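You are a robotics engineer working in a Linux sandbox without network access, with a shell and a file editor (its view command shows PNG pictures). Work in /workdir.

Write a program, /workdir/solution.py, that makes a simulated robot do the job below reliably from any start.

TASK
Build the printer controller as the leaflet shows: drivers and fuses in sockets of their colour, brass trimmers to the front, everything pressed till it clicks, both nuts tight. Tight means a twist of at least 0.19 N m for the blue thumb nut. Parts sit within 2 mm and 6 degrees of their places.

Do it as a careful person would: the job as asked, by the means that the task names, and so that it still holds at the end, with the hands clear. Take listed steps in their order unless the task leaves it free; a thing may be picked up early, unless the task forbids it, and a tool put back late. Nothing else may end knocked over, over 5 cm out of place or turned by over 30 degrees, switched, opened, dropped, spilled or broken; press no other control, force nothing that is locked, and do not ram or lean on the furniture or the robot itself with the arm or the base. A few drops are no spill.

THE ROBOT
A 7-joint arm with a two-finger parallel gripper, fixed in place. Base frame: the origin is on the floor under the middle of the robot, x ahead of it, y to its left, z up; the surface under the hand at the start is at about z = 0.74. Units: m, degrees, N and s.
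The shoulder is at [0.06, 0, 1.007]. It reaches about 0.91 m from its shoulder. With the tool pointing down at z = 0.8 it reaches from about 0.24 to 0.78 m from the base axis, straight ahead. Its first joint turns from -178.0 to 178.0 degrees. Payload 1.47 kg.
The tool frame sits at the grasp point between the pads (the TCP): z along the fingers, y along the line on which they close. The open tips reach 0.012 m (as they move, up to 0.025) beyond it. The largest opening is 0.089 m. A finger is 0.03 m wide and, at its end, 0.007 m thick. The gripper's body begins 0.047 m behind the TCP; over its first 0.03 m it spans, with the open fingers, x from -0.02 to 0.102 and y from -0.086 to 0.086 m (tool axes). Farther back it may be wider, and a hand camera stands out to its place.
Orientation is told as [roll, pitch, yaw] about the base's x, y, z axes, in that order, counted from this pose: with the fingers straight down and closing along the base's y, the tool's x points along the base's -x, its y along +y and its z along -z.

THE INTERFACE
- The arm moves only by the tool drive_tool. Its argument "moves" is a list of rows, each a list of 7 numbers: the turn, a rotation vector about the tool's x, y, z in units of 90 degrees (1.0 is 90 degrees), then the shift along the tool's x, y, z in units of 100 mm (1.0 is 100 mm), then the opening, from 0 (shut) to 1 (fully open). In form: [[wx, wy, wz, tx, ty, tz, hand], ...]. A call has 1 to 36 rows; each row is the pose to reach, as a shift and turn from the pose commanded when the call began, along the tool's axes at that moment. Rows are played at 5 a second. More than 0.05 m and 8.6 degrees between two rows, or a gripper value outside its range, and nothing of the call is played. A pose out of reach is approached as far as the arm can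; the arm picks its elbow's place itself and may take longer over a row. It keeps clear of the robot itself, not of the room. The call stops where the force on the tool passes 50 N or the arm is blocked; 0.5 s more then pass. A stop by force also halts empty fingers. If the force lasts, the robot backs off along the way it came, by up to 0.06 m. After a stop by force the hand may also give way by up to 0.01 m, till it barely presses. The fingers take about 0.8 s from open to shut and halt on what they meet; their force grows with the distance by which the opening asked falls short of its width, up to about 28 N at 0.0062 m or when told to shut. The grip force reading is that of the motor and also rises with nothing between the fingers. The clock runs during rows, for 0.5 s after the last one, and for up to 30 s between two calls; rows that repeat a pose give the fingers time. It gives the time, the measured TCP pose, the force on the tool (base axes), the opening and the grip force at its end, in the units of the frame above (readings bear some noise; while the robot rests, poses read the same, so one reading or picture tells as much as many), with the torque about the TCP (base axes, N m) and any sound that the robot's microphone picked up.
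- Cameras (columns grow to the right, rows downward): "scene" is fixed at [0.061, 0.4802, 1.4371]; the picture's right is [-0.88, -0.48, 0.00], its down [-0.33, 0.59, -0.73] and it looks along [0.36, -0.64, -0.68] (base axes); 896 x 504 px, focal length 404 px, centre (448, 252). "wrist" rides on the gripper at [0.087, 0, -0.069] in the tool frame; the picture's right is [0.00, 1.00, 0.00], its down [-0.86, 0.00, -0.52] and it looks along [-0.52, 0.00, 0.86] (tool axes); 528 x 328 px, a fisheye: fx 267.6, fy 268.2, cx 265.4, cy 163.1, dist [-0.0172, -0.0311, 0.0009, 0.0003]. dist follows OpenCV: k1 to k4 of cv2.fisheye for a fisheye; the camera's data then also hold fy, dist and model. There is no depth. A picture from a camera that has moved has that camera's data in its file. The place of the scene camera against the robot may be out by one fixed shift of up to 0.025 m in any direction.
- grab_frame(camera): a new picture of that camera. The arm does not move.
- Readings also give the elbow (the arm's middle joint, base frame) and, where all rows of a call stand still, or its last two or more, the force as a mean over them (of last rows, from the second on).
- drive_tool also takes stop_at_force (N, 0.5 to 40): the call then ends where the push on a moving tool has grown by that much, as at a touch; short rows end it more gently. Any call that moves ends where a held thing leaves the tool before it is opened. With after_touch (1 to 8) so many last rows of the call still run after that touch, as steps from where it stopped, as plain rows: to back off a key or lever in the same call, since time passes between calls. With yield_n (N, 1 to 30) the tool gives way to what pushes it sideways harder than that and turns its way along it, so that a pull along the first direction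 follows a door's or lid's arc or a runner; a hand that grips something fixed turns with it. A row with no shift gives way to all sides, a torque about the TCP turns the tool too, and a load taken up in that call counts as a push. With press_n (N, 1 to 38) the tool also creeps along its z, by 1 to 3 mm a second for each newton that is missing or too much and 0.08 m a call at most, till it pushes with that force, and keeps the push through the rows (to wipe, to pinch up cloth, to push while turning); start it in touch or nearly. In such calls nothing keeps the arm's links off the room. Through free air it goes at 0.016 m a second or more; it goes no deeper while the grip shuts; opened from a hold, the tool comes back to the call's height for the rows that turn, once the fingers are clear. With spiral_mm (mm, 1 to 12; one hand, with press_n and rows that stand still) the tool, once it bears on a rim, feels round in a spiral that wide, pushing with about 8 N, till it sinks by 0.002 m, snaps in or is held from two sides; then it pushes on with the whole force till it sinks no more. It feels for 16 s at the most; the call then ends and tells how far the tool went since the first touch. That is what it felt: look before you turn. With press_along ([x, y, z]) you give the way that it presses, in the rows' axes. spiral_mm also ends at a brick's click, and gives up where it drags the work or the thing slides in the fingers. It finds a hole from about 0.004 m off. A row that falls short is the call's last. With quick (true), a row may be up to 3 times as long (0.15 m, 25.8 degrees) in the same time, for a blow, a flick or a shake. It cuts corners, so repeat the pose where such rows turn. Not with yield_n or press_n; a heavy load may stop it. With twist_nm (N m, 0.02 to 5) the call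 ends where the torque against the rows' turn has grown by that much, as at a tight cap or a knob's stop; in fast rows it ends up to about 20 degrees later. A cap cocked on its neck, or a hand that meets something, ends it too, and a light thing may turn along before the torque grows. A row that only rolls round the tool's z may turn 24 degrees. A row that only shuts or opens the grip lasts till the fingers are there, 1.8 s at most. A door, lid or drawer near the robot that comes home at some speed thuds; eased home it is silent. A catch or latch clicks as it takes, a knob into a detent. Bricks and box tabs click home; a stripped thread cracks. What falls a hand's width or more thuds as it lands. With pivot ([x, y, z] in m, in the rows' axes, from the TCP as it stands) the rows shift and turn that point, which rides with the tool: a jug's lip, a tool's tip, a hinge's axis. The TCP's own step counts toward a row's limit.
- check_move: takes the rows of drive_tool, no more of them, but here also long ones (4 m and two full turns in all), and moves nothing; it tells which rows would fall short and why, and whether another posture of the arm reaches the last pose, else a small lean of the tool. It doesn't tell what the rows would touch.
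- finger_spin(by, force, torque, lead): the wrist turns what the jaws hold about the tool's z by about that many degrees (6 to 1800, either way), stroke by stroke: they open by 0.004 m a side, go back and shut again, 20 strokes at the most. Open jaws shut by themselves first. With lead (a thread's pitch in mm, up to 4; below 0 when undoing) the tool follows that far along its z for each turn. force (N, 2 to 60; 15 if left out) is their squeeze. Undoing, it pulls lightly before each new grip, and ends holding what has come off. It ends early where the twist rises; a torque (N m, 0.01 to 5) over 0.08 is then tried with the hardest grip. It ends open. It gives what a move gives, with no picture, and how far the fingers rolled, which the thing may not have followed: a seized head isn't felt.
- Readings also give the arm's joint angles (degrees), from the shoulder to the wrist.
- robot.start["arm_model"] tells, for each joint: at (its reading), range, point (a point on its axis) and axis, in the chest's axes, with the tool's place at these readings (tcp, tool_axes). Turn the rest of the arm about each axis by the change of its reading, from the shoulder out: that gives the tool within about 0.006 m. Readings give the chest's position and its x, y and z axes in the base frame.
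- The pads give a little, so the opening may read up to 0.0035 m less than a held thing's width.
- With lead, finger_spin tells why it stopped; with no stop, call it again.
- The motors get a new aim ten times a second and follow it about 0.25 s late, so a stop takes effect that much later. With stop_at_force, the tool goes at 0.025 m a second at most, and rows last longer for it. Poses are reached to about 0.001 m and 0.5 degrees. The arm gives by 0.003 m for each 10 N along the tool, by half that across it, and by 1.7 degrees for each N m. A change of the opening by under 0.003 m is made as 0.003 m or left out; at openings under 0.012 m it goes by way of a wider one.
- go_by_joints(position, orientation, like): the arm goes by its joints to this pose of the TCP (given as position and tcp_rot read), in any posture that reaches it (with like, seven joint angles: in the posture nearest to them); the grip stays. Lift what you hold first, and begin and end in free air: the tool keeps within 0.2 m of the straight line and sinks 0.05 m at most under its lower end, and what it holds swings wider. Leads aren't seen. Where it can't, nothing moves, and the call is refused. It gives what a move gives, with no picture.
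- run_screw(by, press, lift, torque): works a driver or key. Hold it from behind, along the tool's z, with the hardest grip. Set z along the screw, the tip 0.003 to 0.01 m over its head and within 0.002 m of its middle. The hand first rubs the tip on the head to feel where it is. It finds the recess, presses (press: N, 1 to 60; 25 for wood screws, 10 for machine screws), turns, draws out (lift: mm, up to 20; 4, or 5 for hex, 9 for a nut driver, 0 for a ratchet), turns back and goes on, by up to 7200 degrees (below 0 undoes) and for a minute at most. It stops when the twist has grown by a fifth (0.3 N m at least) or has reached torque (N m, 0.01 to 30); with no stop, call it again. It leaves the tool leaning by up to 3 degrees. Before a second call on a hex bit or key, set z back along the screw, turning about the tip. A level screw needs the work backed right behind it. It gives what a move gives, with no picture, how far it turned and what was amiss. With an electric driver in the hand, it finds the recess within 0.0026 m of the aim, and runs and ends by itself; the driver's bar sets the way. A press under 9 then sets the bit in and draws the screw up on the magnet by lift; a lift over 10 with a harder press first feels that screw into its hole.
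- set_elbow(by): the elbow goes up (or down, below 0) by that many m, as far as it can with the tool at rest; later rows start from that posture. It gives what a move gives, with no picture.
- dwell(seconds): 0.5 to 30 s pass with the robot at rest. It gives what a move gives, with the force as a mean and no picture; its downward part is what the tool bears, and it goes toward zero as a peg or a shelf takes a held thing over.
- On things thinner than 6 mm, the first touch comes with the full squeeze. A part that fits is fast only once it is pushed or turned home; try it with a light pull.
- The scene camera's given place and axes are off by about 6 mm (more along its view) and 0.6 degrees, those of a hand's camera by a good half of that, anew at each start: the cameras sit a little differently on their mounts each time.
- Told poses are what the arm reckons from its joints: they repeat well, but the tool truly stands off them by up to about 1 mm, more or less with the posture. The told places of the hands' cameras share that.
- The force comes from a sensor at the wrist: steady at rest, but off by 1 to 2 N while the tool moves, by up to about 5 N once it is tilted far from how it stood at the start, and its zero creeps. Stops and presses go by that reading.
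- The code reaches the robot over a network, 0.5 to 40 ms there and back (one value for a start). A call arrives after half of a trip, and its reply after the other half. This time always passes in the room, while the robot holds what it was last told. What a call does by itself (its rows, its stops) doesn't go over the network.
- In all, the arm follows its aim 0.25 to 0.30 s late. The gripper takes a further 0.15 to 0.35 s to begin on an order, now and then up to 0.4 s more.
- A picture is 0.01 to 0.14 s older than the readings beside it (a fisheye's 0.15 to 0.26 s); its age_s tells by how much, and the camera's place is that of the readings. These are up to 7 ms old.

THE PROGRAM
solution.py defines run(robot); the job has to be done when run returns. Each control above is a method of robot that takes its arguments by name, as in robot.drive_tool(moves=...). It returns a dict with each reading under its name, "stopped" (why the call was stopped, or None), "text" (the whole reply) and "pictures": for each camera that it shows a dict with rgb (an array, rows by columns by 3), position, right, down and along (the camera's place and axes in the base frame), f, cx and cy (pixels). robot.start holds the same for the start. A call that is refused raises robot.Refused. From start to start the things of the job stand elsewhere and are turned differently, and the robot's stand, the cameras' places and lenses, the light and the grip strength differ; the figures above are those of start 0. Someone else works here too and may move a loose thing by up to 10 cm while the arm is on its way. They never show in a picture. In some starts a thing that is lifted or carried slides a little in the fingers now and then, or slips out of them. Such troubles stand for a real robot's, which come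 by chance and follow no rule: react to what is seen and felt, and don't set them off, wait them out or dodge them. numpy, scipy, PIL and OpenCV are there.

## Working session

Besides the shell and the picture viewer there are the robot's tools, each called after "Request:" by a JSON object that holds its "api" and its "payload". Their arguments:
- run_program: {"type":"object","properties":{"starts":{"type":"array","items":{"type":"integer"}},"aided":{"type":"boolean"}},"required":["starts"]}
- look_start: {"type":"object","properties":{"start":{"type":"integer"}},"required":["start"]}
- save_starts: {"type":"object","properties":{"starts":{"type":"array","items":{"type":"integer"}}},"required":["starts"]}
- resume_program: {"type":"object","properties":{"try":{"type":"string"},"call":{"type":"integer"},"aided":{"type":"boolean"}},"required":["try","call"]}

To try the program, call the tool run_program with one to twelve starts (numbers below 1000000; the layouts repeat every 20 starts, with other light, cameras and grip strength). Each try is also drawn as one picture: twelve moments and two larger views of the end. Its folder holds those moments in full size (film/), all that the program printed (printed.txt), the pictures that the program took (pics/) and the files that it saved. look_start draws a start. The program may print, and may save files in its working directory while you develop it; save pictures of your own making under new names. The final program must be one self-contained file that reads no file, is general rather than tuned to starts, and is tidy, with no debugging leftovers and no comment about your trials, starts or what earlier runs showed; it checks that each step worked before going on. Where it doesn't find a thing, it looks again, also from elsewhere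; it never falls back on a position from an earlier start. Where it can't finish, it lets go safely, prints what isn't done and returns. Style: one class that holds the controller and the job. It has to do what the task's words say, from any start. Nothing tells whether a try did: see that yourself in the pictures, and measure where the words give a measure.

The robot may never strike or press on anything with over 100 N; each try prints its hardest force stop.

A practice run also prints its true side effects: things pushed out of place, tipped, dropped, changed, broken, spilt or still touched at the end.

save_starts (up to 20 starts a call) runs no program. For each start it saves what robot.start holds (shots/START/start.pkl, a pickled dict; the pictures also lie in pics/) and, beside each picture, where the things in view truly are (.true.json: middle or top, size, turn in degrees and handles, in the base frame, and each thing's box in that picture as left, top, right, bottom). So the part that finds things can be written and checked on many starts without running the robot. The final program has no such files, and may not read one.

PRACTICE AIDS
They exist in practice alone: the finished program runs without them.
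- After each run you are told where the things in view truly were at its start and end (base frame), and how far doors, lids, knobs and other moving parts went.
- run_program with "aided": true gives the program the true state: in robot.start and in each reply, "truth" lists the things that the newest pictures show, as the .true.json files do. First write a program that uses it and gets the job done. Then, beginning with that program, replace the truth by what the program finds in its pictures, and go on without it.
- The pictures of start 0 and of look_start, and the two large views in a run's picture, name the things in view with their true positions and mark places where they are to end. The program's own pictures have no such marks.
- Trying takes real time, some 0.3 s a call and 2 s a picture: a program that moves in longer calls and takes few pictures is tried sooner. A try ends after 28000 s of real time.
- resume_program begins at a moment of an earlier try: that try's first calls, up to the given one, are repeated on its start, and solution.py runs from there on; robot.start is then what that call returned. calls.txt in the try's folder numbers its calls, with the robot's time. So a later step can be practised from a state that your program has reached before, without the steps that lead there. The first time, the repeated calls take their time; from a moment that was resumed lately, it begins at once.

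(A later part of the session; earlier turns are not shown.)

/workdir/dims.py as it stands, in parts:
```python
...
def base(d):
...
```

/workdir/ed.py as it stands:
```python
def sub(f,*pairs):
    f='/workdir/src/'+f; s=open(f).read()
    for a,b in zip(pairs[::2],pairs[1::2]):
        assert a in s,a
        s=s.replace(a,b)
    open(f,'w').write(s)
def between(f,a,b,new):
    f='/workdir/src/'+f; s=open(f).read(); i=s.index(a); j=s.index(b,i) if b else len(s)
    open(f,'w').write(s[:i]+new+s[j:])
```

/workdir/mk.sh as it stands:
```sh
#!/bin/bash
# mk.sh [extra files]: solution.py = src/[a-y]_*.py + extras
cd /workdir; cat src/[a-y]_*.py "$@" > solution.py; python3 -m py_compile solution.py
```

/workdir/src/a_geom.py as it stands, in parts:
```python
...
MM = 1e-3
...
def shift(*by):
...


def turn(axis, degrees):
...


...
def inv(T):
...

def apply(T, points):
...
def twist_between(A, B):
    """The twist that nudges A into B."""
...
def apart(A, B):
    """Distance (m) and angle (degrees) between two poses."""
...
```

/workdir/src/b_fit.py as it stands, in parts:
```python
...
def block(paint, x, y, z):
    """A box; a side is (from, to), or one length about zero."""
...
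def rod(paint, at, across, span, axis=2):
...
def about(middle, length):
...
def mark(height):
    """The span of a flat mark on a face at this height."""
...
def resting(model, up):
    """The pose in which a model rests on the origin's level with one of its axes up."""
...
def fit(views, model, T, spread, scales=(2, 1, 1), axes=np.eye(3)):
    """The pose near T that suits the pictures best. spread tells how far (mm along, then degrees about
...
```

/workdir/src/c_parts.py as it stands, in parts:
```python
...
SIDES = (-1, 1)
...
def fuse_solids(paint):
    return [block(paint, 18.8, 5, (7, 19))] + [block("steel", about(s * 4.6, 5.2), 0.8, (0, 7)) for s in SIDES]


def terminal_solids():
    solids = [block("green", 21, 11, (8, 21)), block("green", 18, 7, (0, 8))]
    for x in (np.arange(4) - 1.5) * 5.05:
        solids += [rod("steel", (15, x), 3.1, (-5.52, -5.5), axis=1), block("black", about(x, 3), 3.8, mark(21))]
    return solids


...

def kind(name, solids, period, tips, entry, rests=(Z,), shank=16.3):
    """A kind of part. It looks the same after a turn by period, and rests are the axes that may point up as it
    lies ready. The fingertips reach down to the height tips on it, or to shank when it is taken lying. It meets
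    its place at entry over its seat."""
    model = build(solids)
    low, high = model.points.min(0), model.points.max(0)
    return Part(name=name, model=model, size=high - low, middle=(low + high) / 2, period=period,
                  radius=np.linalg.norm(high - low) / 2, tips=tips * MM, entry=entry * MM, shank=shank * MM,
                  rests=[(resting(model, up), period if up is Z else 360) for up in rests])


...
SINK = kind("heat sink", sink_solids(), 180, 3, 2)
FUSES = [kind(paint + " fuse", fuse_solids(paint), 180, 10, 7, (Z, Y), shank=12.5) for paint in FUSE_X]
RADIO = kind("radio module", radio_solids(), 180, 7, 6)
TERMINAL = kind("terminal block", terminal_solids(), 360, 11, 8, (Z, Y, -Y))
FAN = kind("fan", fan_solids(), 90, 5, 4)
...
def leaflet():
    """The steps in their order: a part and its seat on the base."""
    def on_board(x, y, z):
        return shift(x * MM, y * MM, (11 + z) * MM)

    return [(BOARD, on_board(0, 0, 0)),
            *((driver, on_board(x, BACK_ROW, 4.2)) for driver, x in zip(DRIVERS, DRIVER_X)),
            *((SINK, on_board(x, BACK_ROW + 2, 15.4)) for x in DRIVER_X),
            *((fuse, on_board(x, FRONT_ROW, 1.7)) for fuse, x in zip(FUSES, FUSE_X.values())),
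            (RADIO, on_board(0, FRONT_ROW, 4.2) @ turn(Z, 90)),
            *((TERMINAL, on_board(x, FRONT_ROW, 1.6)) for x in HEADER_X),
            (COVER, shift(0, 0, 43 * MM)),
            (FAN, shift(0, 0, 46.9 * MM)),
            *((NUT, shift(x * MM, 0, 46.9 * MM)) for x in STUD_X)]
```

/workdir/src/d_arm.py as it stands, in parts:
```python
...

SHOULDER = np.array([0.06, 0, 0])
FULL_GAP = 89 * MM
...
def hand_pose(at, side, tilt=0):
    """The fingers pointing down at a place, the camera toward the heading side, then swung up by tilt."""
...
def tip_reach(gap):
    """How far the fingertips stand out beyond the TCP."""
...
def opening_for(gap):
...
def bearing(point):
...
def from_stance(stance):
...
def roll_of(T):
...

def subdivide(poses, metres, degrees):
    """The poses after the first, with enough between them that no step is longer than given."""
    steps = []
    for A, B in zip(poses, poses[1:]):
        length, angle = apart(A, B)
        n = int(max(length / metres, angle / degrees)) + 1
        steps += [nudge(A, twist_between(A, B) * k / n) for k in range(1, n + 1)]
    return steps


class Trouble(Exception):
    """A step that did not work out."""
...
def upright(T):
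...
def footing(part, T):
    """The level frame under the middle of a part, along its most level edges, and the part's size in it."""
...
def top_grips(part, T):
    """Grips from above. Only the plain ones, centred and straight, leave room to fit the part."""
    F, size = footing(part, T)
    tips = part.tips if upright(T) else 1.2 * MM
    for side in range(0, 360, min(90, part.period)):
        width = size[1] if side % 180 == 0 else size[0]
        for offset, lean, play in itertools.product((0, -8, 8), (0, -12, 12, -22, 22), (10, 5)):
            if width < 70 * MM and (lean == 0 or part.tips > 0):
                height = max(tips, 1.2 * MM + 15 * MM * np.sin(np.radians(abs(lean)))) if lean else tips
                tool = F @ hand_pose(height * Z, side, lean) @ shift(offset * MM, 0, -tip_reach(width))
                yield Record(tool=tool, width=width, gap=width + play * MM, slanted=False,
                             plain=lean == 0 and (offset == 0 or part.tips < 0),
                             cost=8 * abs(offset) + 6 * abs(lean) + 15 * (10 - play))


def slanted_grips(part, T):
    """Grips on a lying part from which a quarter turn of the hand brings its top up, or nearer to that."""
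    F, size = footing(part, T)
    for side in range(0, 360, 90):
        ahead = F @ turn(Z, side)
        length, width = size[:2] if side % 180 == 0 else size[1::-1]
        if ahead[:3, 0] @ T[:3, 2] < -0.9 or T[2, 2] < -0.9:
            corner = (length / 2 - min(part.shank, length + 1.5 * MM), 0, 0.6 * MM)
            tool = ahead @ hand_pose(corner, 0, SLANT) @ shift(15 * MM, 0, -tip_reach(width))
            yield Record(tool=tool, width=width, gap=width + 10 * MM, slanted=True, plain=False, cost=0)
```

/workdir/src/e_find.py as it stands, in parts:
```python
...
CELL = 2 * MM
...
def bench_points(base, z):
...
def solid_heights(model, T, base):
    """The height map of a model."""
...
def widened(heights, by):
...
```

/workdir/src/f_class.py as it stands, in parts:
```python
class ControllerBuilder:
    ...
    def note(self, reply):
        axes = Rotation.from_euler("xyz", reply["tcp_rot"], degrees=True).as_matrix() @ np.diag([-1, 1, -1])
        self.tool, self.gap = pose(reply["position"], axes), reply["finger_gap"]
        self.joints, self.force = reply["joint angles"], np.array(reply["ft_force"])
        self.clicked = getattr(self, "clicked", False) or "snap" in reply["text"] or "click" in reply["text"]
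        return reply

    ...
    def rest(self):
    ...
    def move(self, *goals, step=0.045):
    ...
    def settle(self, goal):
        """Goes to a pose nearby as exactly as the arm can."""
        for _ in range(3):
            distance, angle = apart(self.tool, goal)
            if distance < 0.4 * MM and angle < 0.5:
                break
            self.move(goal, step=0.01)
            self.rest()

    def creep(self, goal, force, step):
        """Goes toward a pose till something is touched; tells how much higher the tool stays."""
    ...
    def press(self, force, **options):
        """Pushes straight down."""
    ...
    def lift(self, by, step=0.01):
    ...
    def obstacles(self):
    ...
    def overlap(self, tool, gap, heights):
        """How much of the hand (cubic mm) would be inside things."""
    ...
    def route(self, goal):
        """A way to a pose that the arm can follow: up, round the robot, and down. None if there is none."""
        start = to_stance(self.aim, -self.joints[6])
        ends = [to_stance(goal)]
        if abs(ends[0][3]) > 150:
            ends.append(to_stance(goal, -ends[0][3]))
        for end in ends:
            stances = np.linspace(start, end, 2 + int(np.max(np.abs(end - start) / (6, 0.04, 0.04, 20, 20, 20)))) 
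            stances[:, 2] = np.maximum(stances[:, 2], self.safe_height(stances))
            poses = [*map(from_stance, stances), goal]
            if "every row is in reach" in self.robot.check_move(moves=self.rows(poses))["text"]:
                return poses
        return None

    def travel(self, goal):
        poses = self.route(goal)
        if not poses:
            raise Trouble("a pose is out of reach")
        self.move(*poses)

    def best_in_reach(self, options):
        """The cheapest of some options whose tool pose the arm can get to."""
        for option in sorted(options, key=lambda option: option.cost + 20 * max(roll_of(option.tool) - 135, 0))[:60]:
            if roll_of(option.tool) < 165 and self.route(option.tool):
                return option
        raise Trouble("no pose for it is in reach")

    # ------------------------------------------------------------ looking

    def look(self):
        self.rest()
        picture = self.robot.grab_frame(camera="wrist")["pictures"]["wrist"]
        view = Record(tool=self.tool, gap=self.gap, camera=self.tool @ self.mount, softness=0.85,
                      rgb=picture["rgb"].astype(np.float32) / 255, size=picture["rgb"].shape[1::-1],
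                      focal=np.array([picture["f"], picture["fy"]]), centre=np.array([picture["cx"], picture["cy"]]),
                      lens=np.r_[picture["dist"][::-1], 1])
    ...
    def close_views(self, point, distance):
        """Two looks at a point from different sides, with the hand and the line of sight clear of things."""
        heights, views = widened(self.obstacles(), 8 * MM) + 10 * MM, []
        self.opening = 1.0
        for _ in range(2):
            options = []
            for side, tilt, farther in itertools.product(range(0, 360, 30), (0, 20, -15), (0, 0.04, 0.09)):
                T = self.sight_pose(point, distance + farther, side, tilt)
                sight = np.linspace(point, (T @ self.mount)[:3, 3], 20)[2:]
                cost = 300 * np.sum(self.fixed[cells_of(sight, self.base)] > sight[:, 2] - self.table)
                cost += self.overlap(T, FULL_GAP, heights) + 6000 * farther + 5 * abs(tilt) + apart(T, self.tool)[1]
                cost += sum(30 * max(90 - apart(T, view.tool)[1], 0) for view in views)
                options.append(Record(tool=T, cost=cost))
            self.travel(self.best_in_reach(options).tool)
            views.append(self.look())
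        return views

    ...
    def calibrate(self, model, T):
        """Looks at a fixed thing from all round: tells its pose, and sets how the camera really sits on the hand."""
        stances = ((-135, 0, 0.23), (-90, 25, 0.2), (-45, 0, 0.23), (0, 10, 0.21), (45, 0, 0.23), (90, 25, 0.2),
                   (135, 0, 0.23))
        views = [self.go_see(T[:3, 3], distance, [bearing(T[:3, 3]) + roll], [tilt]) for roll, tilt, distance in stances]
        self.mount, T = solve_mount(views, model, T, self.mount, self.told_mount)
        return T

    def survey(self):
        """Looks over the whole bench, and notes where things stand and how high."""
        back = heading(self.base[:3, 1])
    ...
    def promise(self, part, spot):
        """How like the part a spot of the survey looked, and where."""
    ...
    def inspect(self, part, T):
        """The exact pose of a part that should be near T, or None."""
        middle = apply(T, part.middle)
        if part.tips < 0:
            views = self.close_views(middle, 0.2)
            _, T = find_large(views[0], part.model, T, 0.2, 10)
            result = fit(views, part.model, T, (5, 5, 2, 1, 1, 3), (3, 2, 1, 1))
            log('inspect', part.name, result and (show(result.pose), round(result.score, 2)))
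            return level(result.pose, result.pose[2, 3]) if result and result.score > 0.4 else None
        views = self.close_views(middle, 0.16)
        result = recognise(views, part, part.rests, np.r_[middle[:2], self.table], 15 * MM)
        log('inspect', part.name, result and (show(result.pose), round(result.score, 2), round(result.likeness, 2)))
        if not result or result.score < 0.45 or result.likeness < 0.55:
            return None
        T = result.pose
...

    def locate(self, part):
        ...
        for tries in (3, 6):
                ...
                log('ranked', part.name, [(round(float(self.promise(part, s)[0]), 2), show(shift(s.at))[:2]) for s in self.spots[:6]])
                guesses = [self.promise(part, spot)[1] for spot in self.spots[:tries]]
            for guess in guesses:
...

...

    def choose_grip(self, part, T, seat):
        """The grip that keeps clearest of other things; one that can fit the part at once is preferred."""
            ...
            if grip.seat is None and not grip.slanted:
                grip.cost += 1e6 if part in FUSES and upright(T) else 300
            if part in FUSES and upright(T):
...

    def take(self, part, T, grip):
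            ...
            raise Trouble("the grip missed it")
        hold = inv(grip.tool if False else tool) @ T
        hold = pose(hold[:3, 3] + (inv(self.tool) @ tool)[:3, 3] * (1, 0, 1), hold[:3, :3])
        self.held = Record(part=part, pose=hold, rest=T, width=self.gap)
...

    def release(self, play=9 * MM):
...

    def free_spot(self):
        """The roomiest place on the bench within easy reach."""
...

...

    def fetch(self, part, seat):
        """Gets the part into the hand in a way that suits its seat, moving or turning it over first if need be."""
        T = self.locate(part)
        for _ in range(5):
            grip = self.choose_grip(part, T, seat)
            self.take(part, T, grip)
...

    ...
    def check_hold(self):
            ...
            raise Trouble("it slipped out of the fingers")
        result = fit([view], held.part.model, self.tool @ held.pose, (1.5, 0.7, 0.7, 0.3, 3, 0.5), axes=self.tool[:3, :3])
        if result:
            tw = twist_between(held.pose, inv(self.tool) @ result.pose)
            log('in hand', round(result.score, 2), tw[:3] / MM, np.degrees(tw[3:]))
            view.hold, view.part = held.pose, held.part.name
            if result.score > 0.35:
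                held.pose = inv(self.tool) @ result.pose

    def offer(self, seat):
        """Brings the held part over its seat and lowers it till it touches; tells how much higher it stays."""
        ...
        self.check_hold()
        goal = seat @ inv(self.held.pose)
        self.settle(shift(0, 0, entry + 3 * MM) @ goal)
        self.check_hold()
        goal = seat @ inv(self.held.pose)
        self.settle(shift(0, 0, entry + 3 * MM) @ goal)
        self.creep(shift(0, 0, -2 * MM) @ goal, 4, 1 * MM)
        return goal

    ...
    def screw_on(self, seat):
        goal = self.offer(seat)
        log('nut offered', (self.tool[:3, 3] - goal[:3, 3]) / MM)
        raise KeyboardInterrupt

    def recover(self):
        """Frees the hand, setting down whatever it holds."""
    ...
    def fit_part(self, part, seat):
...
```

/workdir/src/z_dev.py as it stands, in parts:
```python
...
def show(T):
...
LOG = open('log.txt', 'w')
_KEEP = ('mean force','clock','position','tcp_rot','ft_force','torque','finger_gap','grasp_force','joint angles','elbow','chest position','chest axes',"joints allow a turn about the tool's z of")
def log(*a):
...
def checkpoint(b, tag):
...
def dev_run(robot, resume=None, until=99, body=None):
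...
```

View /workdir/v/a.png

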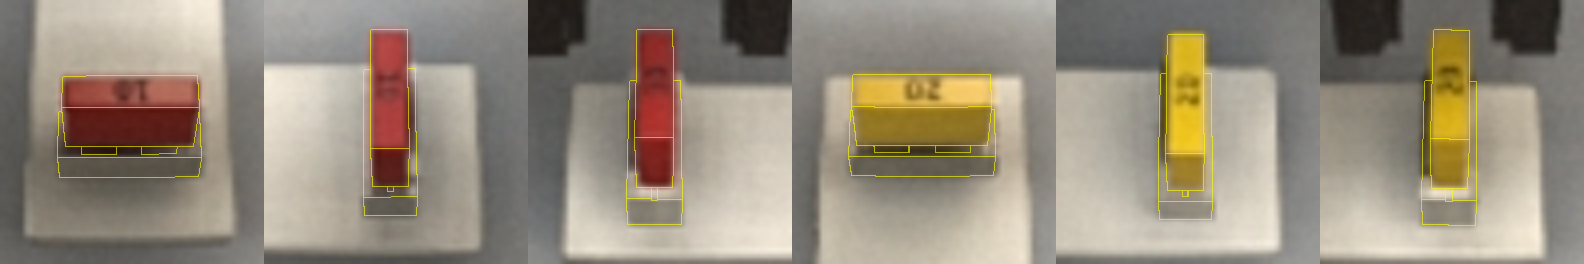

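```bash
cd /workdir && python3 - <<'E'
from ed import *
sub('c_parts.py',
'''    return [block(paint, 18.8, 5, (7, 19))] + [block("steel", about(s * 4.6, 5.2), 0.8, (0, 7)) for s in SIDES]''',
'''    return ([block(paint, 18.8, 5, (7, 19))] + [block("steel", about(s * 4.6, 5.2), 0.8, (0, 7)) for s in SIDES]
            + [block("dark " + paint, about(s * 1.3, 1.8), 3, mark(19)) for s in SIDES])''',
'''        solids += [rod("steel", (15, x), 3.1, (-5.52, -5.5), axis=1), block("black", about(x, 3), 3.8, mark(21))]''',
'''        solids += [rod("steel", (15, x), 3.1, span, axis=1) for span in ((-5.52, -5.5), mark(5.5))]
        solids.append(block("black", about(x, 3), 3.8, mark(21)))''',
'terminal_solids(), 360, 11, 8, (Z, Y, -Y))','terminal_solids(), 180, 11, 7, (Z, Y))',
'180, 10, 7, (Z, Y), shank=12.5)','180, 10, 5, (Z, Y), shank=12.5, holder=5)',
'shank=16.3):','shank=16.3, holder=0):',
'''    its place at entry over its seat."""''','''    its place at entry over its seat. Upright, it waits at the height holder."""''',
'rests=[(resting(model, up), period if up is Z else 360) for up in rests])','''rests=[(shift(0, 0, holder * MM), period) if up is Z else (resting(model, up), 360) for up in rests])''',
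'FRONT_ROW, 1.7)','FRONT_ROW, 3.1)','FRONT_ROW, 1.6)','FRONT_ROW, 2.6)')
sub('d_arm.py','SHOULDER = np.array([0.06, 0, 0])','SHOULDER, SHOULDER_HEIGHT = np.array([0.06, 0, 0]), 1.007',
'''def subdivide(''','''def overstretch(T):
    """How far the wrist would be beyond the arm's comfortable reach."""
    x, y, z = apply(inv(T), SHOULDER + SHOULDER_HEIGHT * Z)
    return max(np.hypot(np.hypot(x, y) - 0.076, z + 0.247) - 0.63, 0)


def subdivide(''')
between('d_arm.py','        for offset, lean, play in','def slanted_grips','''        leans = (0, -12, 12, -24, 24, 36, 48) if part.tips > 0 else (0,)
        for offset, lean, play in itertools.product((0, -8, 8), leans, (10, 5)) if width < 70 * MM else ():
            edge = np.sign(lean) * 15 * MM
            low = max(tips - abs(edge) * np.sin(np.radians(abs(lean))), min(tips, 1.2 * MM))
            corner = (offset * MM - edge * (1 - abs(lean) / 45), 0, low)
            tool = F @ turn(Z, side) @ hand_pose(corner, 0, lean) @ shift(edge, 0, -tip_reach(width))
            yield Record(tool=tool, width=width, gap=width + play * MM, slanted=False,
                         plain=lean == 0 and (offset == 0 or part.tips < 0),
                         cost=8 * abs(offset) + 6 * abs(lean) + 15 * (10 - play))


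''')
sub('f_class.py',
'''        self.joints, self.force = reply["joint angles"], np.array(reply["ft_force"])
''','''        self.joints, self.elbow = reply["joint angles"], np.array(reply["elbow"])
''',
'''        for _ in range(3):
            distance, angle = apart(self.tool, goal)
            if distance < 0.4 * MM and angle < 0.5:
                break
''','''        for _ in range(2):
            distance, angle = apart(self.tool, goal)
            if distance < 0.5 * MM and angle < 0.5:
                break
''',
'''            poses = [*map(from_stance, stances), goal]
''','''            for stance in [*stances] * 2:
                stance[1] -= overstretch(from_stance(stance))
            poses = [*map(from_stance, stances), goal]
''',
'''        self.move(*poses)

    def best''','''        self.move(*poses)
        if abs(apply(turn(Z, -bearing(goal[:3, 3])), self.elbow - SHOULDER)[1]) > 0.1 and roll_of(goal) < 120:
            self.note(self.robot.set_elbow(by=0.2))

    def best''',
'(0, 20, -15), (0, 0.04, 0.09))','(0, 20, -15, 40), (0, 0.04, 0.09))',
'''        if not result or result.score < 0.45 or result.likeness < 0.55:''','''        if not result or result.score + result.likeness < 1.1:''',
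'''                guesses = [self.promise(part, spot)[1] for spot in self.spots[:tries]]''',
'''                matches = [self.promise(part, spot) for spot in self.spots[:tries]]
                guesses = [T for score, T in matches if score > (0.68 if tries == 3 else 0.55)]''',
'''                    return T
            self.survey()
''','''                    return T
            if tries == 3:
                self.survey()
''',
'def choose_grip(self, part, T, seat):','def choose_grip(self, part, T, seat, detour):',
'upright(T) else 300','upright(T) else detour',
'''        for _ in range(5):
            grip = self.choose_grip(part, T, seat)''','''        for detour in (300, 3000, 3e4, 3e4, 3e4):
            grip = self.choose_grip(part, T, seat, detour)''',
'''        hold = inv(grip.tool if False else tool) @ T
''','''        hold = inv(tool) @ T
''')
between('f_class.py','    def best_in_reach','    # ------------------------------------------------------------ looking','''    def best_in_reach(self, options):
        """The cheapest of some options whose tool pose, and the one that is to follow it, the arm can get to."""
        options = [option for option in options if roll_of(option.tool) < 165 and not overstretch(option.tool)]
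        for option in sorted(options, key=lambda option: option.cost + 20 * max(roll_of(option.tool) - 135, 0))[:60]:
            if all(self.route(T) for T in (option.tool, *getattr(option, "then", ()))):
                return option
        raise Trouble("no pose for it is in reach")

''')
between('f_class.py','    def free_spot','    def fetch','''    def free_spots(self):
        """The roomiest places on the bench within easy reach."""
        points = bench_points(self.base, 0)
        room = cv2.distanceTransform(np.uint8(self.obstacles() == 0), cv2.DIST_L2, 5) * CELL
        reach = np.linalg.norm((points - SHOULDER)[..., :2], axis=2)
        merit = np.minimum(room, 0.055) - 0.3 * np.maximum(np.abs(reach - 0.42) - 0.1, 0)
        merit -= 0.02 * np.linalg.norm(points - self.base[:3, 3], axis=2)
        for _ in range(8):
            cell = np.unravel_index(merit.argmax(), merit.shape)
            yield points[cell], merit[cell]
            merit[np.linalg.norm(points - points[cell], axis=2) < 0.04] = -1

    def choose_place(self, rest):
        """A free place for the held part, lying as in the pose rest, with room for the grip that is to follow."""
        part, heights, options = self.held.part, widened(self.obstacles(), 8 * MM), []
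        lying = inv(footing(part, rest)[0]) @ rest
        for (point, merit), yaw in itertools.product(self.free_spots(), range(0, 360, 15)):
            T = shift(point) @ turn(Z, yaw) @ lying
            tool = T @ inv(self.held.pose)
            cost = self.overlap(tool, self.held.width + 9 * MM, heights) + roll_of(tool) - 2e4 * merit
            then = list(slanted_grips(part, T))[:1]
            for grip in then:
                cost += 3 * self.overlap(grip.tool, grip.gap, heights) + 4 * abs(roll_of(grip.tool) - 80)
            options.append(Record(tool=shift(0, 0, 10 * MM) @ tool, cost=cost, pose=T, then=[grip.tool for grip in then]))
        return self.best_in_reach(options)

    def put_down(self, rest):
        """Sets the held part on a free place; tells its pose there."""
        part = self.held.part
        for _ in range(3):
            place = self.choose_place(rest)
            self.travel(place.tool)
            short = self.creep(shift(0, 0, -14 * MM) @ place.tool, 3, 1 * MM)
            log('put down', show(place.pose), 'cost', round(place.cost), 'touch', round(short / MM - 4, 1))
            self.rest()
            self.loose = np.maximum(self.loose, solid_heights(part.model, place.pose, self.base))
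            if short < 9 * MM:
                break
            self.lift(15 * MM)
        self.release()
        self.spots.append(Record(at=apply(place.pose, part.middle), area=0, matches={part.name: (2, place.pose)}))
        return place.pose

''')
between('f_class.py','        result = fit([view], held.part.model','    def offer','''        result = fit([view], held.part.model, self.tool @ held.pose, (1.5, 0.7, 0.7, 0.3, 3, 0.5), axes=self.tool[:3, :3])
        if result:
            tw = twist_between(held.pose, inv(self.tool) @ result.pose)
            log('in hand', round(result.score, 2), tw[:3] / MM, np.degrees(tw[3:]), 'gap', round((self.gap - held.width) / MM, 1))
            if result.score > 0.45 and (held.part.tips < 0 or np.linalg.norm(tw[:3]) > 1.8 * MM):
                held.pose = inv(self.tool) @ result.pose

''')
between('f_class.py','        goal = seat @ inv(self.held.pose)\n        self.settle','        self.creep(shift(0, 0, -2 * MM) @ goal, 4','''        goal = seat @ inv(self.held.pose)
        self.settle(shift(0, 0, entry + 3 * MM) @ goal)
''')
sub('f_class.py','''        log('nut offered', (self.tool[:3, 3] - goal[:3, 3]) / MM)
        raise KeyboardInterrupt
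''','''        log('nut offered', (self.tool[:3, 3] - goal[:3, 3]) / MM)
        checkpoint(self, 'nut')
        raise KeyboardInterrupt
''')
E
cat > x1.py <<'E'
def run(robot):
    def body(b):
        b.survey()
        for i, (part, seat) in list(enumerate(leaflet()))[15:]:
            checkpoint(b, i); b.fit_part(part, b.base @ seat)
    dev_run(robot, resume=('013_start0', 15), body=body)
E
./mk.sh src/z_dev.py x1.py; grep -n "^153[01] \|^1529 " runs/013_start0/calls.txt; sed -n 120,128p runs/013_start0/calls.txt
```

```text
1529:1529 1803.2 s grab_frame
1530:1530 1804.5 s dwell
1531:1531 1804.6 s check_move
120 102.0 s check_move
121 103.8 s drive_tool
122 105.0 s dwell
123 105.1 s grab_frame
124 112.3 s dwell
125 113.7 s dwell
126 118.2 s check_move
127 118.2 s check_move
128 122.3 s drive_tool
```

Request:
{"api": "resume_program", "payload": {"try": "013_start0", "call": 1530}}

```text
start 0: the program ran to its end; ended at 2206 s after 354 calls; force stops 2, the hardest at 70 N; side effects: ctl nut0 is still touched; picture: runs/014_start0/film.png
truly, at the start (base frame, m): controller cover middle [0.545, 0.011, 0.756], turned -92.0 degrees; controller board middle [0.279, 0.102, 0.757], turned -88.0 degrees; red stepper driver middle [0.311, -0.287, 0.746], turned -70.0 degrees; green stepper driver middle [0.274, -0.049, 0.746], turned -100.0 degrees; purple stepper driver middle [0.239, -0.215, 0.746], turned 168.0 degrees; white stepper driver middle [0.336, -0.143, 0.746], turned -100.0 degrees; blue stepper driver middle [0.279, -0.13, 0.746], turned -49.0 degrees; small heat sink middle [0.49, -0.131, 0.746], turned 117.0 degrees; small heat sink middle [0.574, -0.206, 0.746], turned 21.0 degrees; small heat sink middle [0.484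, 0.078, 0.746], turned -46.0 degrees; small heat sink middle [0.279, -0.083, 0.746], turned 38.0 degrees; small heat sink middle [0.365, 0.045, 0.746], turned -71.0 degrees; radio module middle [0.221, -0.07, 0.747], turned -20.0 degrees; red fuse middle [0.425, 0.18, 0.755], turned -90.0 degrees; yellow fuse middle [0.381, 0.18, 0.755], turned -90.0 degrees; green terminal block middle [0.444, 0.108, 0.747], turned 69.0 degrees
truly, at the end (base frame, m): controller cover middle [0.424, -0.025, 0.788], turned -90.0 degrees; controller board middle [0.423, -0.025, 0.756], turned -90.0 degrees; red stepper driver middle [0.437, 0.043, 0.761], turned -90.0 degrees; green stepper driver middle [0.437, 0.009, 0.761], turned -90.0 degrees; purple stepper driver middle [0.438, -0.025, 0.761], turned -90.0 degrees; white stepper driver middle [0.438, -0.059, 0.761], turned -90.0 degrees; blue stepper driver middle [0.438, -0.093, 0.761], turned -90.0 degrees; small heat sink middle [0.439, 0.009, 0.773], turned 90.0 degrees; small heat sink middle [0.44, -0.025, 0.773], turned 90.0 degrees; small heat sink middle [0.44, -0.093, 0.773], turned 90.0 degrees; small heat sink middle [0.439, 0.043, 0.773], turned 90.0 degrees; small heat sink middle [0.44, -0.059, 0.773], turned 90.0 degrees; radio module middle [0.405, -0.025, 0.762], turned -90.0 degrees; cover fan middle [0.424, -0.025, 0.793], turned 90.0 degrees; blue thumb nut middle [0.424, 0.084, 0.804], turned -137.0 degrees; cover rest middle [0.545, 0.011, 0.746], turned -92.0 degrees
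Traceback (most recent call last):
  File "solution.py", line 1432, in dev_run
    if body: return body(b)
                    ~~~~^^^
  File "solution.py", line 1445, in body
    checkpoint(b, i); b.fit_part(part, b.base @ seat)
                      ~~~~~~~~~~^^^^^^^^^^^^^^^^^^^^^
  File "solution.py", line 1335, in fit_part
    (self.screw_on if part is NUT else self.insert)(self.fetch(part, seat))
    ~~~~~~~~~~~~~~~~~~~~~~~~~~~~~~~~~~~~~~~~~~~~~~~^^^^^^^^^^^^^^^^^^^^^^^^
  File "solution.py", line 1319, in screw_on
    raise KeyboardInterrupt
KeyboardInterrupt
```

```bash
cd /workdir && grep "^#\|stopped\|elbow" runs/014_start0/log.txt | grep -v TOUCH | cut -c1-330; sed -n '/inspect cover/,/checkpoint 18/p' runs/014_start0/log.txt | grep -v "picture\|close_views\|^#" | cut -c1-250
```

```text
1534 travel<go_see set_elbow 0.2 512.3 255.5 890.7 [0.0, 25.1, -179.6] F [1.7, -2.6, -0.8] g 88.8 q7 32 out of reach, approached as far as the arm can: row 1
1570 travel<go_see set_elbow 0.2 373.7 -45.2 889.7 [0.3, 24.9, -179.7] F [1.8, -2.4, -0.9] g 88.8 q7 -61 out of reach, approached as far as the arm can: row 1
1577 travel<go_see set_elbow 0.2 407.5 105.2 897.4 [-0.2, 12.2, -179.9] F [1.1, -1.4, -0.7] g 88.8 q7 -32 out of reach, approached as far as the arm can: row 1
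1584 travel<go_see set_elbow 0.2 408.4 255.3 897.4 [-0.1, 11.8, 180.0] F [1.1, -1.3, -0.4] g 88.8 q7 -13 out of reach, approached as far as the arm can: row 1
1599 travel<go_see set_elbow 0.2 300.5 278.3 897.3 [0.1, 11.7, -99.6] F [1.3, -1.2, -0.6] g 88.8 q7 -90 out of reach, approached as far as the arm can: row 1
1607 travel<go_see set_elbow 0.2 264.4 55.3 890.0 [0.0, 25.2, -99.6] F [2.0, -1.9, -0.6] g 88.8 q7 -136 out of reach, approached as far as the arm can: row 1
1614 travel<go_see set_elbow 0.2 258.0 -45.2 897.4 [-0.1, 11.8, -180.0] F [1.1, -1.1, -0.9] g 88.8 q7 -59 out of reach, approached as far as the arm can: row 1
1620 travel<go_see set_elbow 0.2 224.0 -195.3 889.7 [0.0, 25.0, -179.9] F [2.3, -2.0, -1.1] g 88.8 q7 -98 out of reach, approached as far as the arm can: row 1
# ==== checkpoint 15 call 1628 real 849 sim 43
# ranked terminal block [(0.97, [447.7, -219.0]), (0.62, [724.2, 224.0]), (0.62, [740.1, 228.0]), (0.56, [272.4, -429.5]), (0.48, [352.3, -411.3]), (0.48, [432.3, 177.0])]
1637 travel<close_views set_elbow 0.2 447.8 -197.5 821.5 [0.1, 0.1, 89.8] F [1.2, -0.1, -0.4] g 88.8 q7 61 out of reach, approached as far as the arm can: row 1
# inspect terminal block ([458.1, -215.5, 745.8, 90.4, -1.1, -74.0], (0.86), 0.88)
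# grip terminal block [0.4, 20.7, 10.3, -89.6, 0.0, 178.9] cost 300 w 21.1 gap 31.1  
# hover ([458.1, -215.7, 745.8, 90.4, -1.1, -74.3], (0.76), 'off', ([-0. , -0.2]))
# put down [337.3, -125.8, 745.9, 90.4, -1.1, 180.0] cost -874 touch -0.2
# inspect terminal block ([337.7, -126.0, 745.6, 89.7, 1.5, 179.5], (0.79), 0.85)
# grip terminal block [-0.5, 20.3, 30.8, 180.0, 29.7, 91.5] cost 0 w 21.3 gap 31.3 slanted 
1673 travel<take set_elbow 0.2 338.9 -95.1 799.3 [-0.6, 60.0, 89.1] F [-2.0, 2.4, 0.8] g 30.7 q7 159 out of reach, approached as far as the arm can: row 1
# hover ([337.7, -126.1, 745.6, 89.7, 1.5, -179.8], (0.91), 'off', ([-0.1, -0.1]))
# slant touch -0.5372187431078013
# put down [494.3, 179.4, 740.1, -0.3, 0.7, -105.0] cost -979 touch 0.5
# inspect terminal block ([495.0, 179.8, 740.2, -0.9, -0.5, 76.6], (0.82), 0.84)
# grip terminal block [0.0, 0.0, 36.2, 180.0, 0.0, 0.0] cost 0 w 11.0 gap 21.0  direct
# hover ([495.0, 179.6, 740.0, -0.0, 0.0, 75.8], (0.75), 'off', ([-0. , -0.2]))
# in hand 0.21 [-0.7 -0.1  0.1] [-0. -0. -0.] gap -0.3
# offered [0.1 0.4 1. ]
# pressed [-0.1  0.7 -0.2] True
1741 travel<close_views set_elbow 0.2 384.9 -98.7 840.5 [0.0, 0.1, -180.0] F [1.0, -0.7, -0.3] g 88.8 q7 -4 out of reach, approached as far as the arm can: row 1
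# seated terminal block 0.56 [-0.1 -0.7 -0. ] [-1.5  0.2  0.8]
# ==== checkpoint 16 call 1744 real 949 sim 130
# inspect cover ([544.4, 10.2, 754.9, 1.4, 1.5, -91.3], (0.73))
# grip cover [-0.0, 0.0, 17.7, 180.0, 0.0, 0.0] cost 75 w 58.2 gap 63.2  direct
# hover ([543.7, 9.3, 754.4, -0.0, -0.2, -91.6], (0.7), 'off', ([-0.6, -0.9]))
# in hand 0.75 [-1.   0.1  1.7] [ 0.1 -1.4 -0.1] gap 0.0
# offered [0.9 0.  1.4]
# pressed [1.3 0.3 0.9] False
1783 travel<push_home set_elbow 0.2 423.1 -24.4 823.5 [0.0, -0.3, -89.9] F [1.2, -0.3, -0.1] g 0.0 q7 -78 out of reach, approached as far as the arm can: row 1
# tips touch [ 0.1 -0.4 -3. ]
1788 press<push_home 6 20 426.7 -25.3 795.2 [-0.5, 0.1, -89.7] F [-4.1, 1.0, 9.0] g 0.0 q7 -99 stops so far: 1, the hardest at 53 N stopped in row 6: the force on the tool passed its limit at 53 N (the readings are from after the stop); the commanded pose is now the measured one
1789 press<push_home 6 35 427.0 -25.9 795.2 [-0.7, 0.4, -89.5] F [-8.0, 0.9, 9.6] g 0.0 q7 -101 stops so far: 2, the hardest at 70 N stopped in row 3: the force on the tool passed its limit at 70 N (the readings are from after the stop); the commanded pose is now the measured one
# pushed [  4.   -0.9 -20.1] False
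1794 travel<close_views set_elbow 0.2 422.5 -45.2 863.3 [0.1, 0.2, -90.1] F [1.2, -0.6, -0.2] g 88.8 q7 -87 out of reach, approached as far as the arm can: row 1 stops so far: 2, the hardest at 70 N
# seated cover 0.55 [0.5 0.7 0.8] [-0.1 -0.6  0. ]
# ==== checkpoint 17 call 1802 real 1000 sim 178
# ranked fan [(1.01, [335.6, -195.3]), (0.43, [266.5, -459.6]), (0.41, [525.6, -188.7]), (0.4, [272.4, -429.5]), (0.39, [567.8, -262.5]), (0.38, [740.1, 228.0])]
1806 travel<close_views set_elbow 0.2 313.8 -193.9 821.1 [0.1, 0.0, -180.0] F [1.3, -0.4, 0.1] g 88.8 q7 -15 out of reach, approached as far as the arm can: row 1 stops so far: 2, the hardest at 70 N
# inspect fan ([334.5, -194.3, 739.7, 0.1, -0.6, 8.4], (0.77), 0.86)
# grip fan [0.0, 0.0, 29.2, 180.0, 0.0, 0.0] cost 0 w 40.0 gap 50.0  direct
# hover ([334.7, -194.4, 739.9, -0.0, -0.0, 8.3], (0.81), 'off', ([ 0.1, -0.1]))
# in hand 0.5 [-0.6  0.1  0.5] [-0.  -0.3 -0.1] gap 0.0
# offered [0.7 0.1 2.2]
# pressed [0.7 0.2 1. ] True
# seated fan 0.63 [0.2 1.  1.7] [-1.9 -2.  -0.1]
# ==== checkpoint 18 call 1850 real 1037 sim 211
# ranked thumb nut [(1.03, [525.6, -188.7]), (1.01, [567.8, -262.5]), (0.39, [724.2, 224.0]), (0.39, [740.1, 228.0]), (0.35, [735.0, -10.0]), (0.3, [280.7, 56.5])]
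# inspect thumb nut ([526.0, -189.2, 740.2, -2.3, -1.0, 14.3], (0.72), 0.87)
# grip thumb nut [0.0, 0.0, 28.1, 180.0, 0.0, 30.0] cost 0 w 24.5 gap 34.5  direct
1864 travel<take set_elbow 0.2 526.3 -189.1 792.4 [0.0, 0.1, -135.4] F [1.0, -0.7, 0.0] g 33.7 q7 -79 out of reach, approached as far as the arm can: row 1 stops so far: 2, the hardest at 70 N
# hover ([525.7, -188.8, 740.0, 0.0, -0.0, 13.3], (0.8), 'off', ([-0.4,  0.5]))
# in hand 0.64 [-1.4  0.1  1.2] [-0.   1.7  0. ] gap 0.0
# nut offered [ 0.1  0.5 10.2]
# ==== checkpoint nut call 1884 real 1060 sim 233
1757 travel<take 9 545.1 10.4 792.5 [-0.1, -0.2, 88.9] F [1.7, -0.3, -0.5] g 62.7 q7 76
1760 settle<take 1 543.9 9.2 791.6 [-0.1, -0.1, 88.4] F [1.0, -0.4, -0.1] g 62.7 q7 77
1762 creep<take 10 5 543.8 9.5 772.2 [0.1, 0.5, 88.4] F [1.1, -0.3, 0.1] g 62.7 q7 75
1764 set_gap<take 3 543.8 9.5 772.4 [0.1, 0.5, 88.4] F [1.1, -0.5, 0.1] g 58.1 q7 75
1765 lift<take 5 543.4 9.7 783.6 [0.1, 0.5, 88.4] F [1.2, -0.5, -0.6] g 58.1 q7 76
1767 travel<offer 9 422.5 -25.4 827.8 [0.1, 0.0, 90.1] F [1.5, -0.4, -1.0] g 58.1 q7 94
1770 settle<offer 1 423.0 -24.9 820.9 [0.0, 1.4, 90.1] F [1.4, -0.2, -0.7] g 58.1 q7 95
1772 settle<offer 1 422.9 -25.0 820.9 [0.0, 1.4, 90.1] F [1.3, -0.1, -0.5] g 58.1 q7 95
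1774 creep<offer 21 4 423.6 -25.6 804.9 [0.2, 0.9, 90.2] F [0.8, -1.4, 1.3] g 58.1 q7 91 stopped in row 20: TOUCH
1775 press<insert 6 7 424.0 -25.4 804.1 [0.1, 0.7, 90.1] F [-1.5, -0.9, 6.8] g 58.1 q7 90
1776 press<insert 6 16 424.2 -25.2 804.0 [0.2, 1.1, 90.0] F [-4.4, 0.4, 14.7] g 58.1 q7 91
1777 press<insert 6 26 424.4 -25.1 803.6 [0.7, 1.5, 90.1] F [-8.7, 1.5, 25.0] g 58.1 q7 91
1778 set_gap<release 3 424.3 -25.1 803.6 [0.7, 1.5, 90.1] F [0.8, -0.1, 0.0] g 67.3 q7 91
1779 lift<release 4 423.3 -26.2 825.2 [0.2, 1.2, 90.1] F [1.4, -0.3, -0.1] g 67.3 q7 96
1781 travel<push_home 22 423.1 -24.9 823.3 [0.4, -0.3, -129.8] F [1.4, -0.2, -0.1] g 0.0 q7 -30
1782 travel<push_home 7 423.1 -24.2 823.5 [0.0, -0.2, -89.8] F [1.2, -0.5, 0.1] g 0.0 q7 -63
1783 travel<push_home set_elbow 0.2 423.1 -24.4 823.5 [0.0, -0.3, -89.9] F [1.2, -0.3, -0.1] g 0.0 q7 -78 out of reach, approached as far as the arm can: row 1
1785 settle<push_home 1 422.5 -25.0 821.0 [0.0, -0.2, -89.9] F [1.2, -0.4, -0.1] g 0.0 q7 -78
1787 creep<push_home 9 4 423.1 -25.4 812.3 [-0.2, 0.2, -89.8] F [1.1, -0.4, 0.1] g 0.0 q7 -81
1788 press<push_home 6 20 426.7 -25.3 795.2 [-0.5, 0.1, -89.7] F [-4.1, 1.0, 9.0] g 0.0 q7 -99 stops so far: 1, the hardest at 53 N stopped in row 6: the force on the tool passed its limit at 53 N (the readings are from after the stop); the commanded
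1789 press<push_home 6 35 427.0 -25.9 795.2 [-0.7, 0.4, -89.5] F [-8.0, 0.9, 9.6] g 0.0 q7 -101 stops so far: 2, the hardest at 70 N stopped in row 3: the force on the tool passed its limit at 70 N (the readings are from after the stop); the commande
1790 lift<push_home 4 427.3 -25.5 826.0 [-0.5, 0.4, -89.7] F [1.3, -0.6, 0.1] g 0.0 q7 -78 stops so far: 2, the hardest at 70 N
1795 rest<look dwell 0.8 422.6 -45.3 863.6 [0.1, 0.2, -90.1] F [1.1, -0.7, -0.4] g 88.8 q7 -87 stops so far: 2, the hardest at 70 N
1800 rest<look dwell 0.8 401.8 -24.4 862.8 [0.3, 0.2, 180.0] F [1.3, -0.3, 0.1] g 88.8 q7 9 stops so far: 2, the hardest at 70 N
1802 rest<checkpoint dwell 0.8 401.8 -24.4 862.8 [0.3, 0.2, 180.0] F [1.2, -0.2, 0.0] g 88.8 q7 9 stops so far: 2, the hardest at 70 N
1807 rest<look dwell 0.8 314.0 -193.8 821.1 [0.1, 0.0, -180.0] F [1.3, -0.4, -0.1] g 88.8 q7 -15 stops so far: 2, the hardest at 70 N
1812 rest<look dwell 0.8 333.8 -215.1 820.3 [-0.2, 0.2, -90.1] F [1.2, -0.3, -0.1] g 88.8 q7 -91 stops so far: 2, the hardest at 70 N
1816 travel<take 17 335.4 -194.6 791.2 [-0.1, -0.1, -171.5] F [1.2, -0.3, 0.0] g 50.2 q7 -21 stops so far: 2, the hardest at 70 N
1817 rest<look dwell 0.8 335.4 -194.6 791.2 [-0.1, -0.1, -171.4] F [1.1, -0.4, -0.2] g 50.2 q7 -21 stops so far: 2, the hardest at 70 N
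1819 settle<take 1 334.4 -193.8 791.4 [0.3, 0.1, -171.9] F [1.0, -0.3, -0.1] g 50.2 q7 -20 stops so far: 2, the hardest at 70 N
1820 rest<settle dwell 0.8 334.3 -194.0 791.4 [0.3, 0.1, -171.9] F [1.1, -0.2, 0.0] g 50.2 q7 -20 stops so far: 2, the hardest at 70 N
1821 settle<take 1 334.6 -194.5 791.3 [-0.2, 0.1, -171.7] F [1.7, -0.3, -0.2] g 50.2 q7 -21 stops so far: 2, the hardest at 70 N
1822 rest<settle dwell 0.8 334.5 -194.8 791.3 [-0.2, 0.1, -171.7] F [1.1, -0.5, -0.1] g 50.2 q7 -21 stops so far: 2, the hardest at 70 N
1823 creep<take 12 5 335.4 -193.9 768.5 [-0.2, 0.1, -171.6] F [1.4, -0.2, 0.0] g 50.2 q7 -25 stops so far: 2, the hardest at 70 N
1824 rest<take dwell 0.8 335.2 -194.1 768.4 [-0.2, 0.1, -171.7] F [1.2, -0.2, -0.1] g 50.2 q7 -25 stops so far: 2, the hardest at 70 N
1825 set_gap<take 3 335.2 -194.1 768.5 [-0.2, 0.0, -171.7] F [1.3, -0.2, 0.0] g 39.9 q7 -25 stops so far: 2, the hardest at 70 N
1826 lift<take 5 334.8 -194.6 780.8 [-0.2, 0.1, -171.7] F [1.2, -0.3, -0.3] g 39.9 q7 -24 stops so far: 2, the hardest at 70 N
1828 travel<offer 9 422.9 -24.0 831.2 [0.3, 0.0, -179.6] F [1.1, -0.1, -0.2] g 39.9 q7 6 stops so far: 2, the hardest at 70 N
1829 rest<look dwell 0.8 422.7 -24.4 831.2 [0.3, 0.0, -179.7] F [1.1, -0.2, -0.2] g 39.9 q7 6 stops so far: 2, the hardest at 70 N
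1831 settle<offer 1 423.6 -25.7 822.9 [-0.2, -0.2, -179.7] F [0.9, -0.2, -0.1] g 39.9 q7 4 stops so far: 2, the hardest at 70 N
1832 rest<settle dwell 0.8 423.4 -25.6 823.0 [-0.2, -0.2, -179.7] F [1.1, -0.1, 0.0] g 39.9 q7 4 stops so far: 2, the hardest at 70 N
1833 settle<offer 1 424.5 -25.1 821.8 [0.3, 0.0, 179.8] F [1.2, -0.4, 0.0] g 39.9 q7 5 stops so far: 2, the hardest at 70 N
1834 rest<settle dwell 0.8 424.4 -25.0 821.9 [0.2, 0.0, 179.8] F [1.2, -0.3, -0.3] g 39.9 q7 5 stops so far: 2, the hardest at 70 N
1835 creep<offer 9 4 423.6 -25.0 817.9 [0.2, 0.1, -179.7] F [1.0, 0.0, 0.5] g 39.9 q7 4 stops so far: 2, the hardest at 70 N stopped in row 7: TOUCH
1836 press<insert 6 7 424.3 -24.9 817.7 [0.1, 0.0, -179.8] F [-1.5, -0.3, 6.4] g 39.9 q7 3 stops so far: 2, the hardest at 70 N
1837 press<insert 6 16 424.3 -24.8 816.5 [-0.1, -0.1, -179.8] F [-4.9, 1.2, 17.0] g 39.9 q7 3 heard: snap stops so far: 2, the hardest at 70 N
1838 set_gap<release 3 424.2 -24.8 816.5 [-0.1, -0.1, -179.9] F [1.2, -0.5, -0.1] g 48.8 q7 3 stops so far: 2, the hardest at 70 N
1839 lift<release 4 423.6 -25.4 840.8 [-0.1, 0.0, -179.8] F [1.2, -0.3, -0.2] g 48.8 q7 8 stops so far: 2, the hardest at 70 N
1843 rest<look dwell 0.8 402.2 -24.4 867.3 [-0.1, 0.0, -179.9] F [1.0, -0.4, -0.1] g 88.8 q7 14 stops so far: 2, the hardest at 70 N
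1848 rest<look dwell 0.8 422.8 -4.0 867.8 [-0.1, 0.2, 90.1] F [1.2, -0.5, -0.1] g 88.8 q7 98 stops so far: 2, the hardest at 70 N
1850 rest<checkpoint dwell 0.8 422.8 -4.0 867.8 [-0.1, 0.2, 90.1] F [1.1, -0.5, -0.4] g 88.8 q7 98 stops so far: 2, the hardest at 70 N
```

```bash
cd /workdir && python3 - <<'E'
from ed import *
sub('z_dev.py',"_KEEP = ('mean force',","_KEEP = ('stops so far', 'mean force',")
sub('f_class.py','''        if abs(apply(turn(Z, -bearing(goal[:3, 3])), self.elbow - SHOULDER)[1]) > 0.1 and roll_of(goal) < 120:
            self.note(self.robot.set_elbow(by=0.2))
''','')
E
cat > x1.py <<'E'
def run(robot):
    def body(b):
        def st(t, o): log(t, np.round(b.joints), b.elbow * 1000, 'T', o['torque'])
        for k in range(3):
            st('elbow', b.note(b.robot.set_elbow(by=0.2)))
        b.rest()
        b.press(5)
        for k in range(4):
            o = b.note(b.robot.finger_spin(by=1800, force=15, torque=0.25, lead=0.8)); st('spin', o)
            log(o['text'][-500:].replace('\n', ' | '))
            b.look()
    def body(b):
        def st(t, o): log(t, np.round(b.joints), b.elbow * 1000, 'T', o['torque'])
        b.press(4)
        b.look()
        for k in range(5):
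            o = b.note(b.robot.finger_spin(by=1080, force=15, torque=0.25, lead=0.8)); st('spin', o)
            b.look()
        b.held = None; b.opening = opening_for(b.gap); b.lift(0.04)
        for k in range(3):
            st('elbow', b.note(b.robot.set_elbow(by=0.2)))
        b.close_views(apply(b.base, (-0.1086, 0, 0.05)), 0.15)
    dev_run(robot, resume=('014_start0', 'nut'), body=body)
E
./mk.sh src/z_dev.py x1.py
```

```text
(no output)
```

Request:
{"api": "resume_program", "payload": {"try": "014_start0", "call": 1884}}

```text
start 0: the program ran to its end; ended at 2424 s after 32 calls; force stops 2, the hardest at 70 N; side effects: none; picture: runs/015_start0/film.png
truly, at the start (base frame, m): controller cover middle [0.545, 0.011, 0.756], turned -92.0 degrees; controller board middle [0.279, 0.102, 0.757], turned -88.0 degrees; red stepper driver middle [0.311, -0.287, 0.746], turned -70.0 degrees; green stepper driver middle [0.274, -0.049, 0.746], turned -100.0 degrees; purple stepper driver middle [0.239, -0.215, 0.746], turned 168.0 degrees; white stepper driver middle [0.336, -0.143, 0.746], turned -100.0 degrees; blue stepper driver middle [0.279, -0.13, 0.746], turned -49.0 degrees; small heat sink middle [0.49, -0.131, 0.746], turned 117.0 degrees; small heat sink middle [0.574, -0.206, 0.746], turned 21.0 degrees; small heat sink middle [0.484, 0.078, 0.746], turned -46.0 degrees; small heat sink middle [0.279, -0.083, 0.746], turned 38.0 degrees; small heat sink middle [0.365, 0.045, 0.746], turned -71.0 degrees; radio module middle [0.221, -0.07, 0.747], turned -20.0 degrees; red fuse middle [0.425, 0.18, 0.755], turned -90.0 degrees; yellow fuse middle [0.381, 0.18, 0.755], turned -90.0 degrees; green terminal block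 middle [0.444, 0.108, 0.747], turned 69.0 degrees
truly, at the end (base frame, m): controller cover middle [0.424, -0.025, 0.788], turned -90.0 degrees; controller board middle [0.423, -0.025, 0.756], turned -90.0 degrees; radio module middle [0.405, -0.025, 0.762], turned -90.0 degrees; cover fan middle [0.424, -0.025, 0.793], turned 90.0 degrees; blue thumb nut middle [0.423, 0.084, 0.794], turned -154.0 degrees; blue thumb nut middle [0.567, -0.263, 0.746], turned 58.0 degrees; circuit board rest middle [0.279, 0.102, 0.746], turned -88.0 degrees; cover rest middle [0.545, 0.011, 0.746], turned -92.0 degrees; drive shaft middle [0.468, 0.34, 0.787], turned -90.0 degrees; grey thumb nut middle [0.403, 0.355, 0.746], turned -90.0 degrees; tall pillar middle [0.548, 0.345, 0.776], turned -90.0 degrees; short axle spacer middle [0.348, 0.385, 0.744], turned -90.0 degrees; leaflet middle [0.725, -0.113, 0.873], turned -87.0 degrees; grey thumb nut middle [0.403, 0.42, 0.746], turned -90.0 degrees; tall pillar middle [0.548, 0.41, 0.776], turned -90.0 degrees; drive knob middle [0.468, 0.43, 0.747], turned -90.0 degrees
```

```bash
cd /workdir && cat runs/015_start0/log.txt | cut -c1-520; cat runs/015_start0/printed.txt | tail -5
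```

```text
1885 press<body 6 4 423.9 83.8 822.3 [-0.1, -2.0, -180.0] F [-4.0, -2.7, 5.2] g 24.4 q7 16
1887 picture 0 body<dev_run<<module>
1888 body<dev_run finger_spin 1080 15 0.25 0.8 424.8 83.8 820.1 [1.4, 1.4, 39.4] F [0.9, -0.3, 0.0] g 37.6 q7 159 fingers rolled: 1040.0 strokes: 7
# spin [-97.   6. 109. 146.  -8.  38. 159.] [ 108.1  -18.2 1299.9] T [0.03, 0.12, 0.01]
1890 picture 1 body<dev_run<<module>
1891 body<dev_run finger_spin 1080 15 0.25 0.8 423.8 83.5 819.1 [1.4, 1.3, 38.5] F [1.1, -0.6, 0.2] g 37.6 q7 160 fingers rolled: 900.0 strokes: 6
# spin [-96.   6. 108. 146.  -8.  38. 160.] [ 107.9  -19.  1300.1] T [0.06, 0.15, 0.02]
1893 picture 2 body<dev_run<<module>
1894 body<dev_run finger_spin 1080 15 0.25 0.8 423.7 83.3 818.2 [-1.4, -1.3, -136.0] F [1.0, -0.6, -0.2] g 37.6 q7 5 fingers rolled: 223.0 strokes: 4 stopped: the twist at the wrist rose to the torque asked for
# spin [-80.  38.  92. 143. -50.  53.   5.] [ 144.2 -167.9 1238. ] T [0.08, 0.14, 0.02]
1896 picture 3 body<dev_run<<module>
1897 body<dev_run finger_spin 1080 15 0.25 0.8 423.3 83.0 818.1 [-1.1, -1.4, -139.6] F [0.8, -0.5, 0.2] g 37.6 q7 8 fingers rolled: 1.0 strokes: 2 stopped: the twist at the wrist rose to the torque asked for
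# spin [-80.  37.  92. 143. -49.  52.   8.] [ 142.9 -162.9 1241.8] T [0.05, 0.12, 0.03]
1899 picture 4 body<dev_run<<module>
1900 body<dev_run finger_spin 1080 15 0.25 0.8 424.4 83.3 817.6 [0.7, -1.9, 157.4] F [0.7, -0.8, 0.3] g 36.3 q7 58 fingers rolled: 60.0 strokes: 4 stopped: the twist at the wrist rose to the torque asked for
# spin [-82.  21.  92. 145. -31.  43.  58.] [ 127.1  -92.8 1282. ] T [0.09, 0.09, 0.01]
1902 picture 5 body<dev_run<<module>
1903 lift<body 5 424.0 83.6 858.3 [0.6, -1.8, 157.4] F [0.8, -0.7, -0.1] g 36.3 q7 59
1904 body<dev_run set_elbow 0.2 423.9 83.6 857.8 [0.7, -1.9, 157.4] F [0.6, -0.8, 0.0] g 36.3 q7 40 out of reach, approached as far as the arm can: row 1
# elbow [-130.    9.  142.  144.   -7.   45.   41.] [  81.   -24.2 1302.9] T [0.1, 0.07, 0.02]
1905 body<dev_run set_elbow 0.2 424.0 83.6 858.0 [0.7, -1.9, 157.4] F [0.7, -0.7, 0.2] g 36.3 q7 40 out of reach, approached as far as the arm can: row 1
# elbow [-130.    9.  142.  144.   -7.   45.   41.] [  81.1  -24.9 1303.2] T [0.08, 0.09, 0.02]
1906 body<dev_run set_elbow 0.2 424.0 83.6 858.0 [0.7, -1.9, 157.4] F [0.8, -0.7, 0.0] g 36.3 q7 40 out of reach, approached as far as the arm can: row 1
# elbow [-130.    9.  142.  144.   -7.   45.   41.] [  81.1  -24.9 1303.2] T [0.08, 0.1, 0.02]
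1909 travel<close_views 4 401.2 96.3 856.9 [-0.2, 0.0, 150.4] F [0.9, -0.7, 0.0] g 88.8 q7 54
1911 picture 6 close_views<body<dev_run
1914 travel<close_views 17 410.0 62.4 856.8 [-0.1, 0.0, -120.1] F [0.7, -0.6, -0.1] g 88.8 q7 -35
1916 picture 7 close_views<body<dev_run
```

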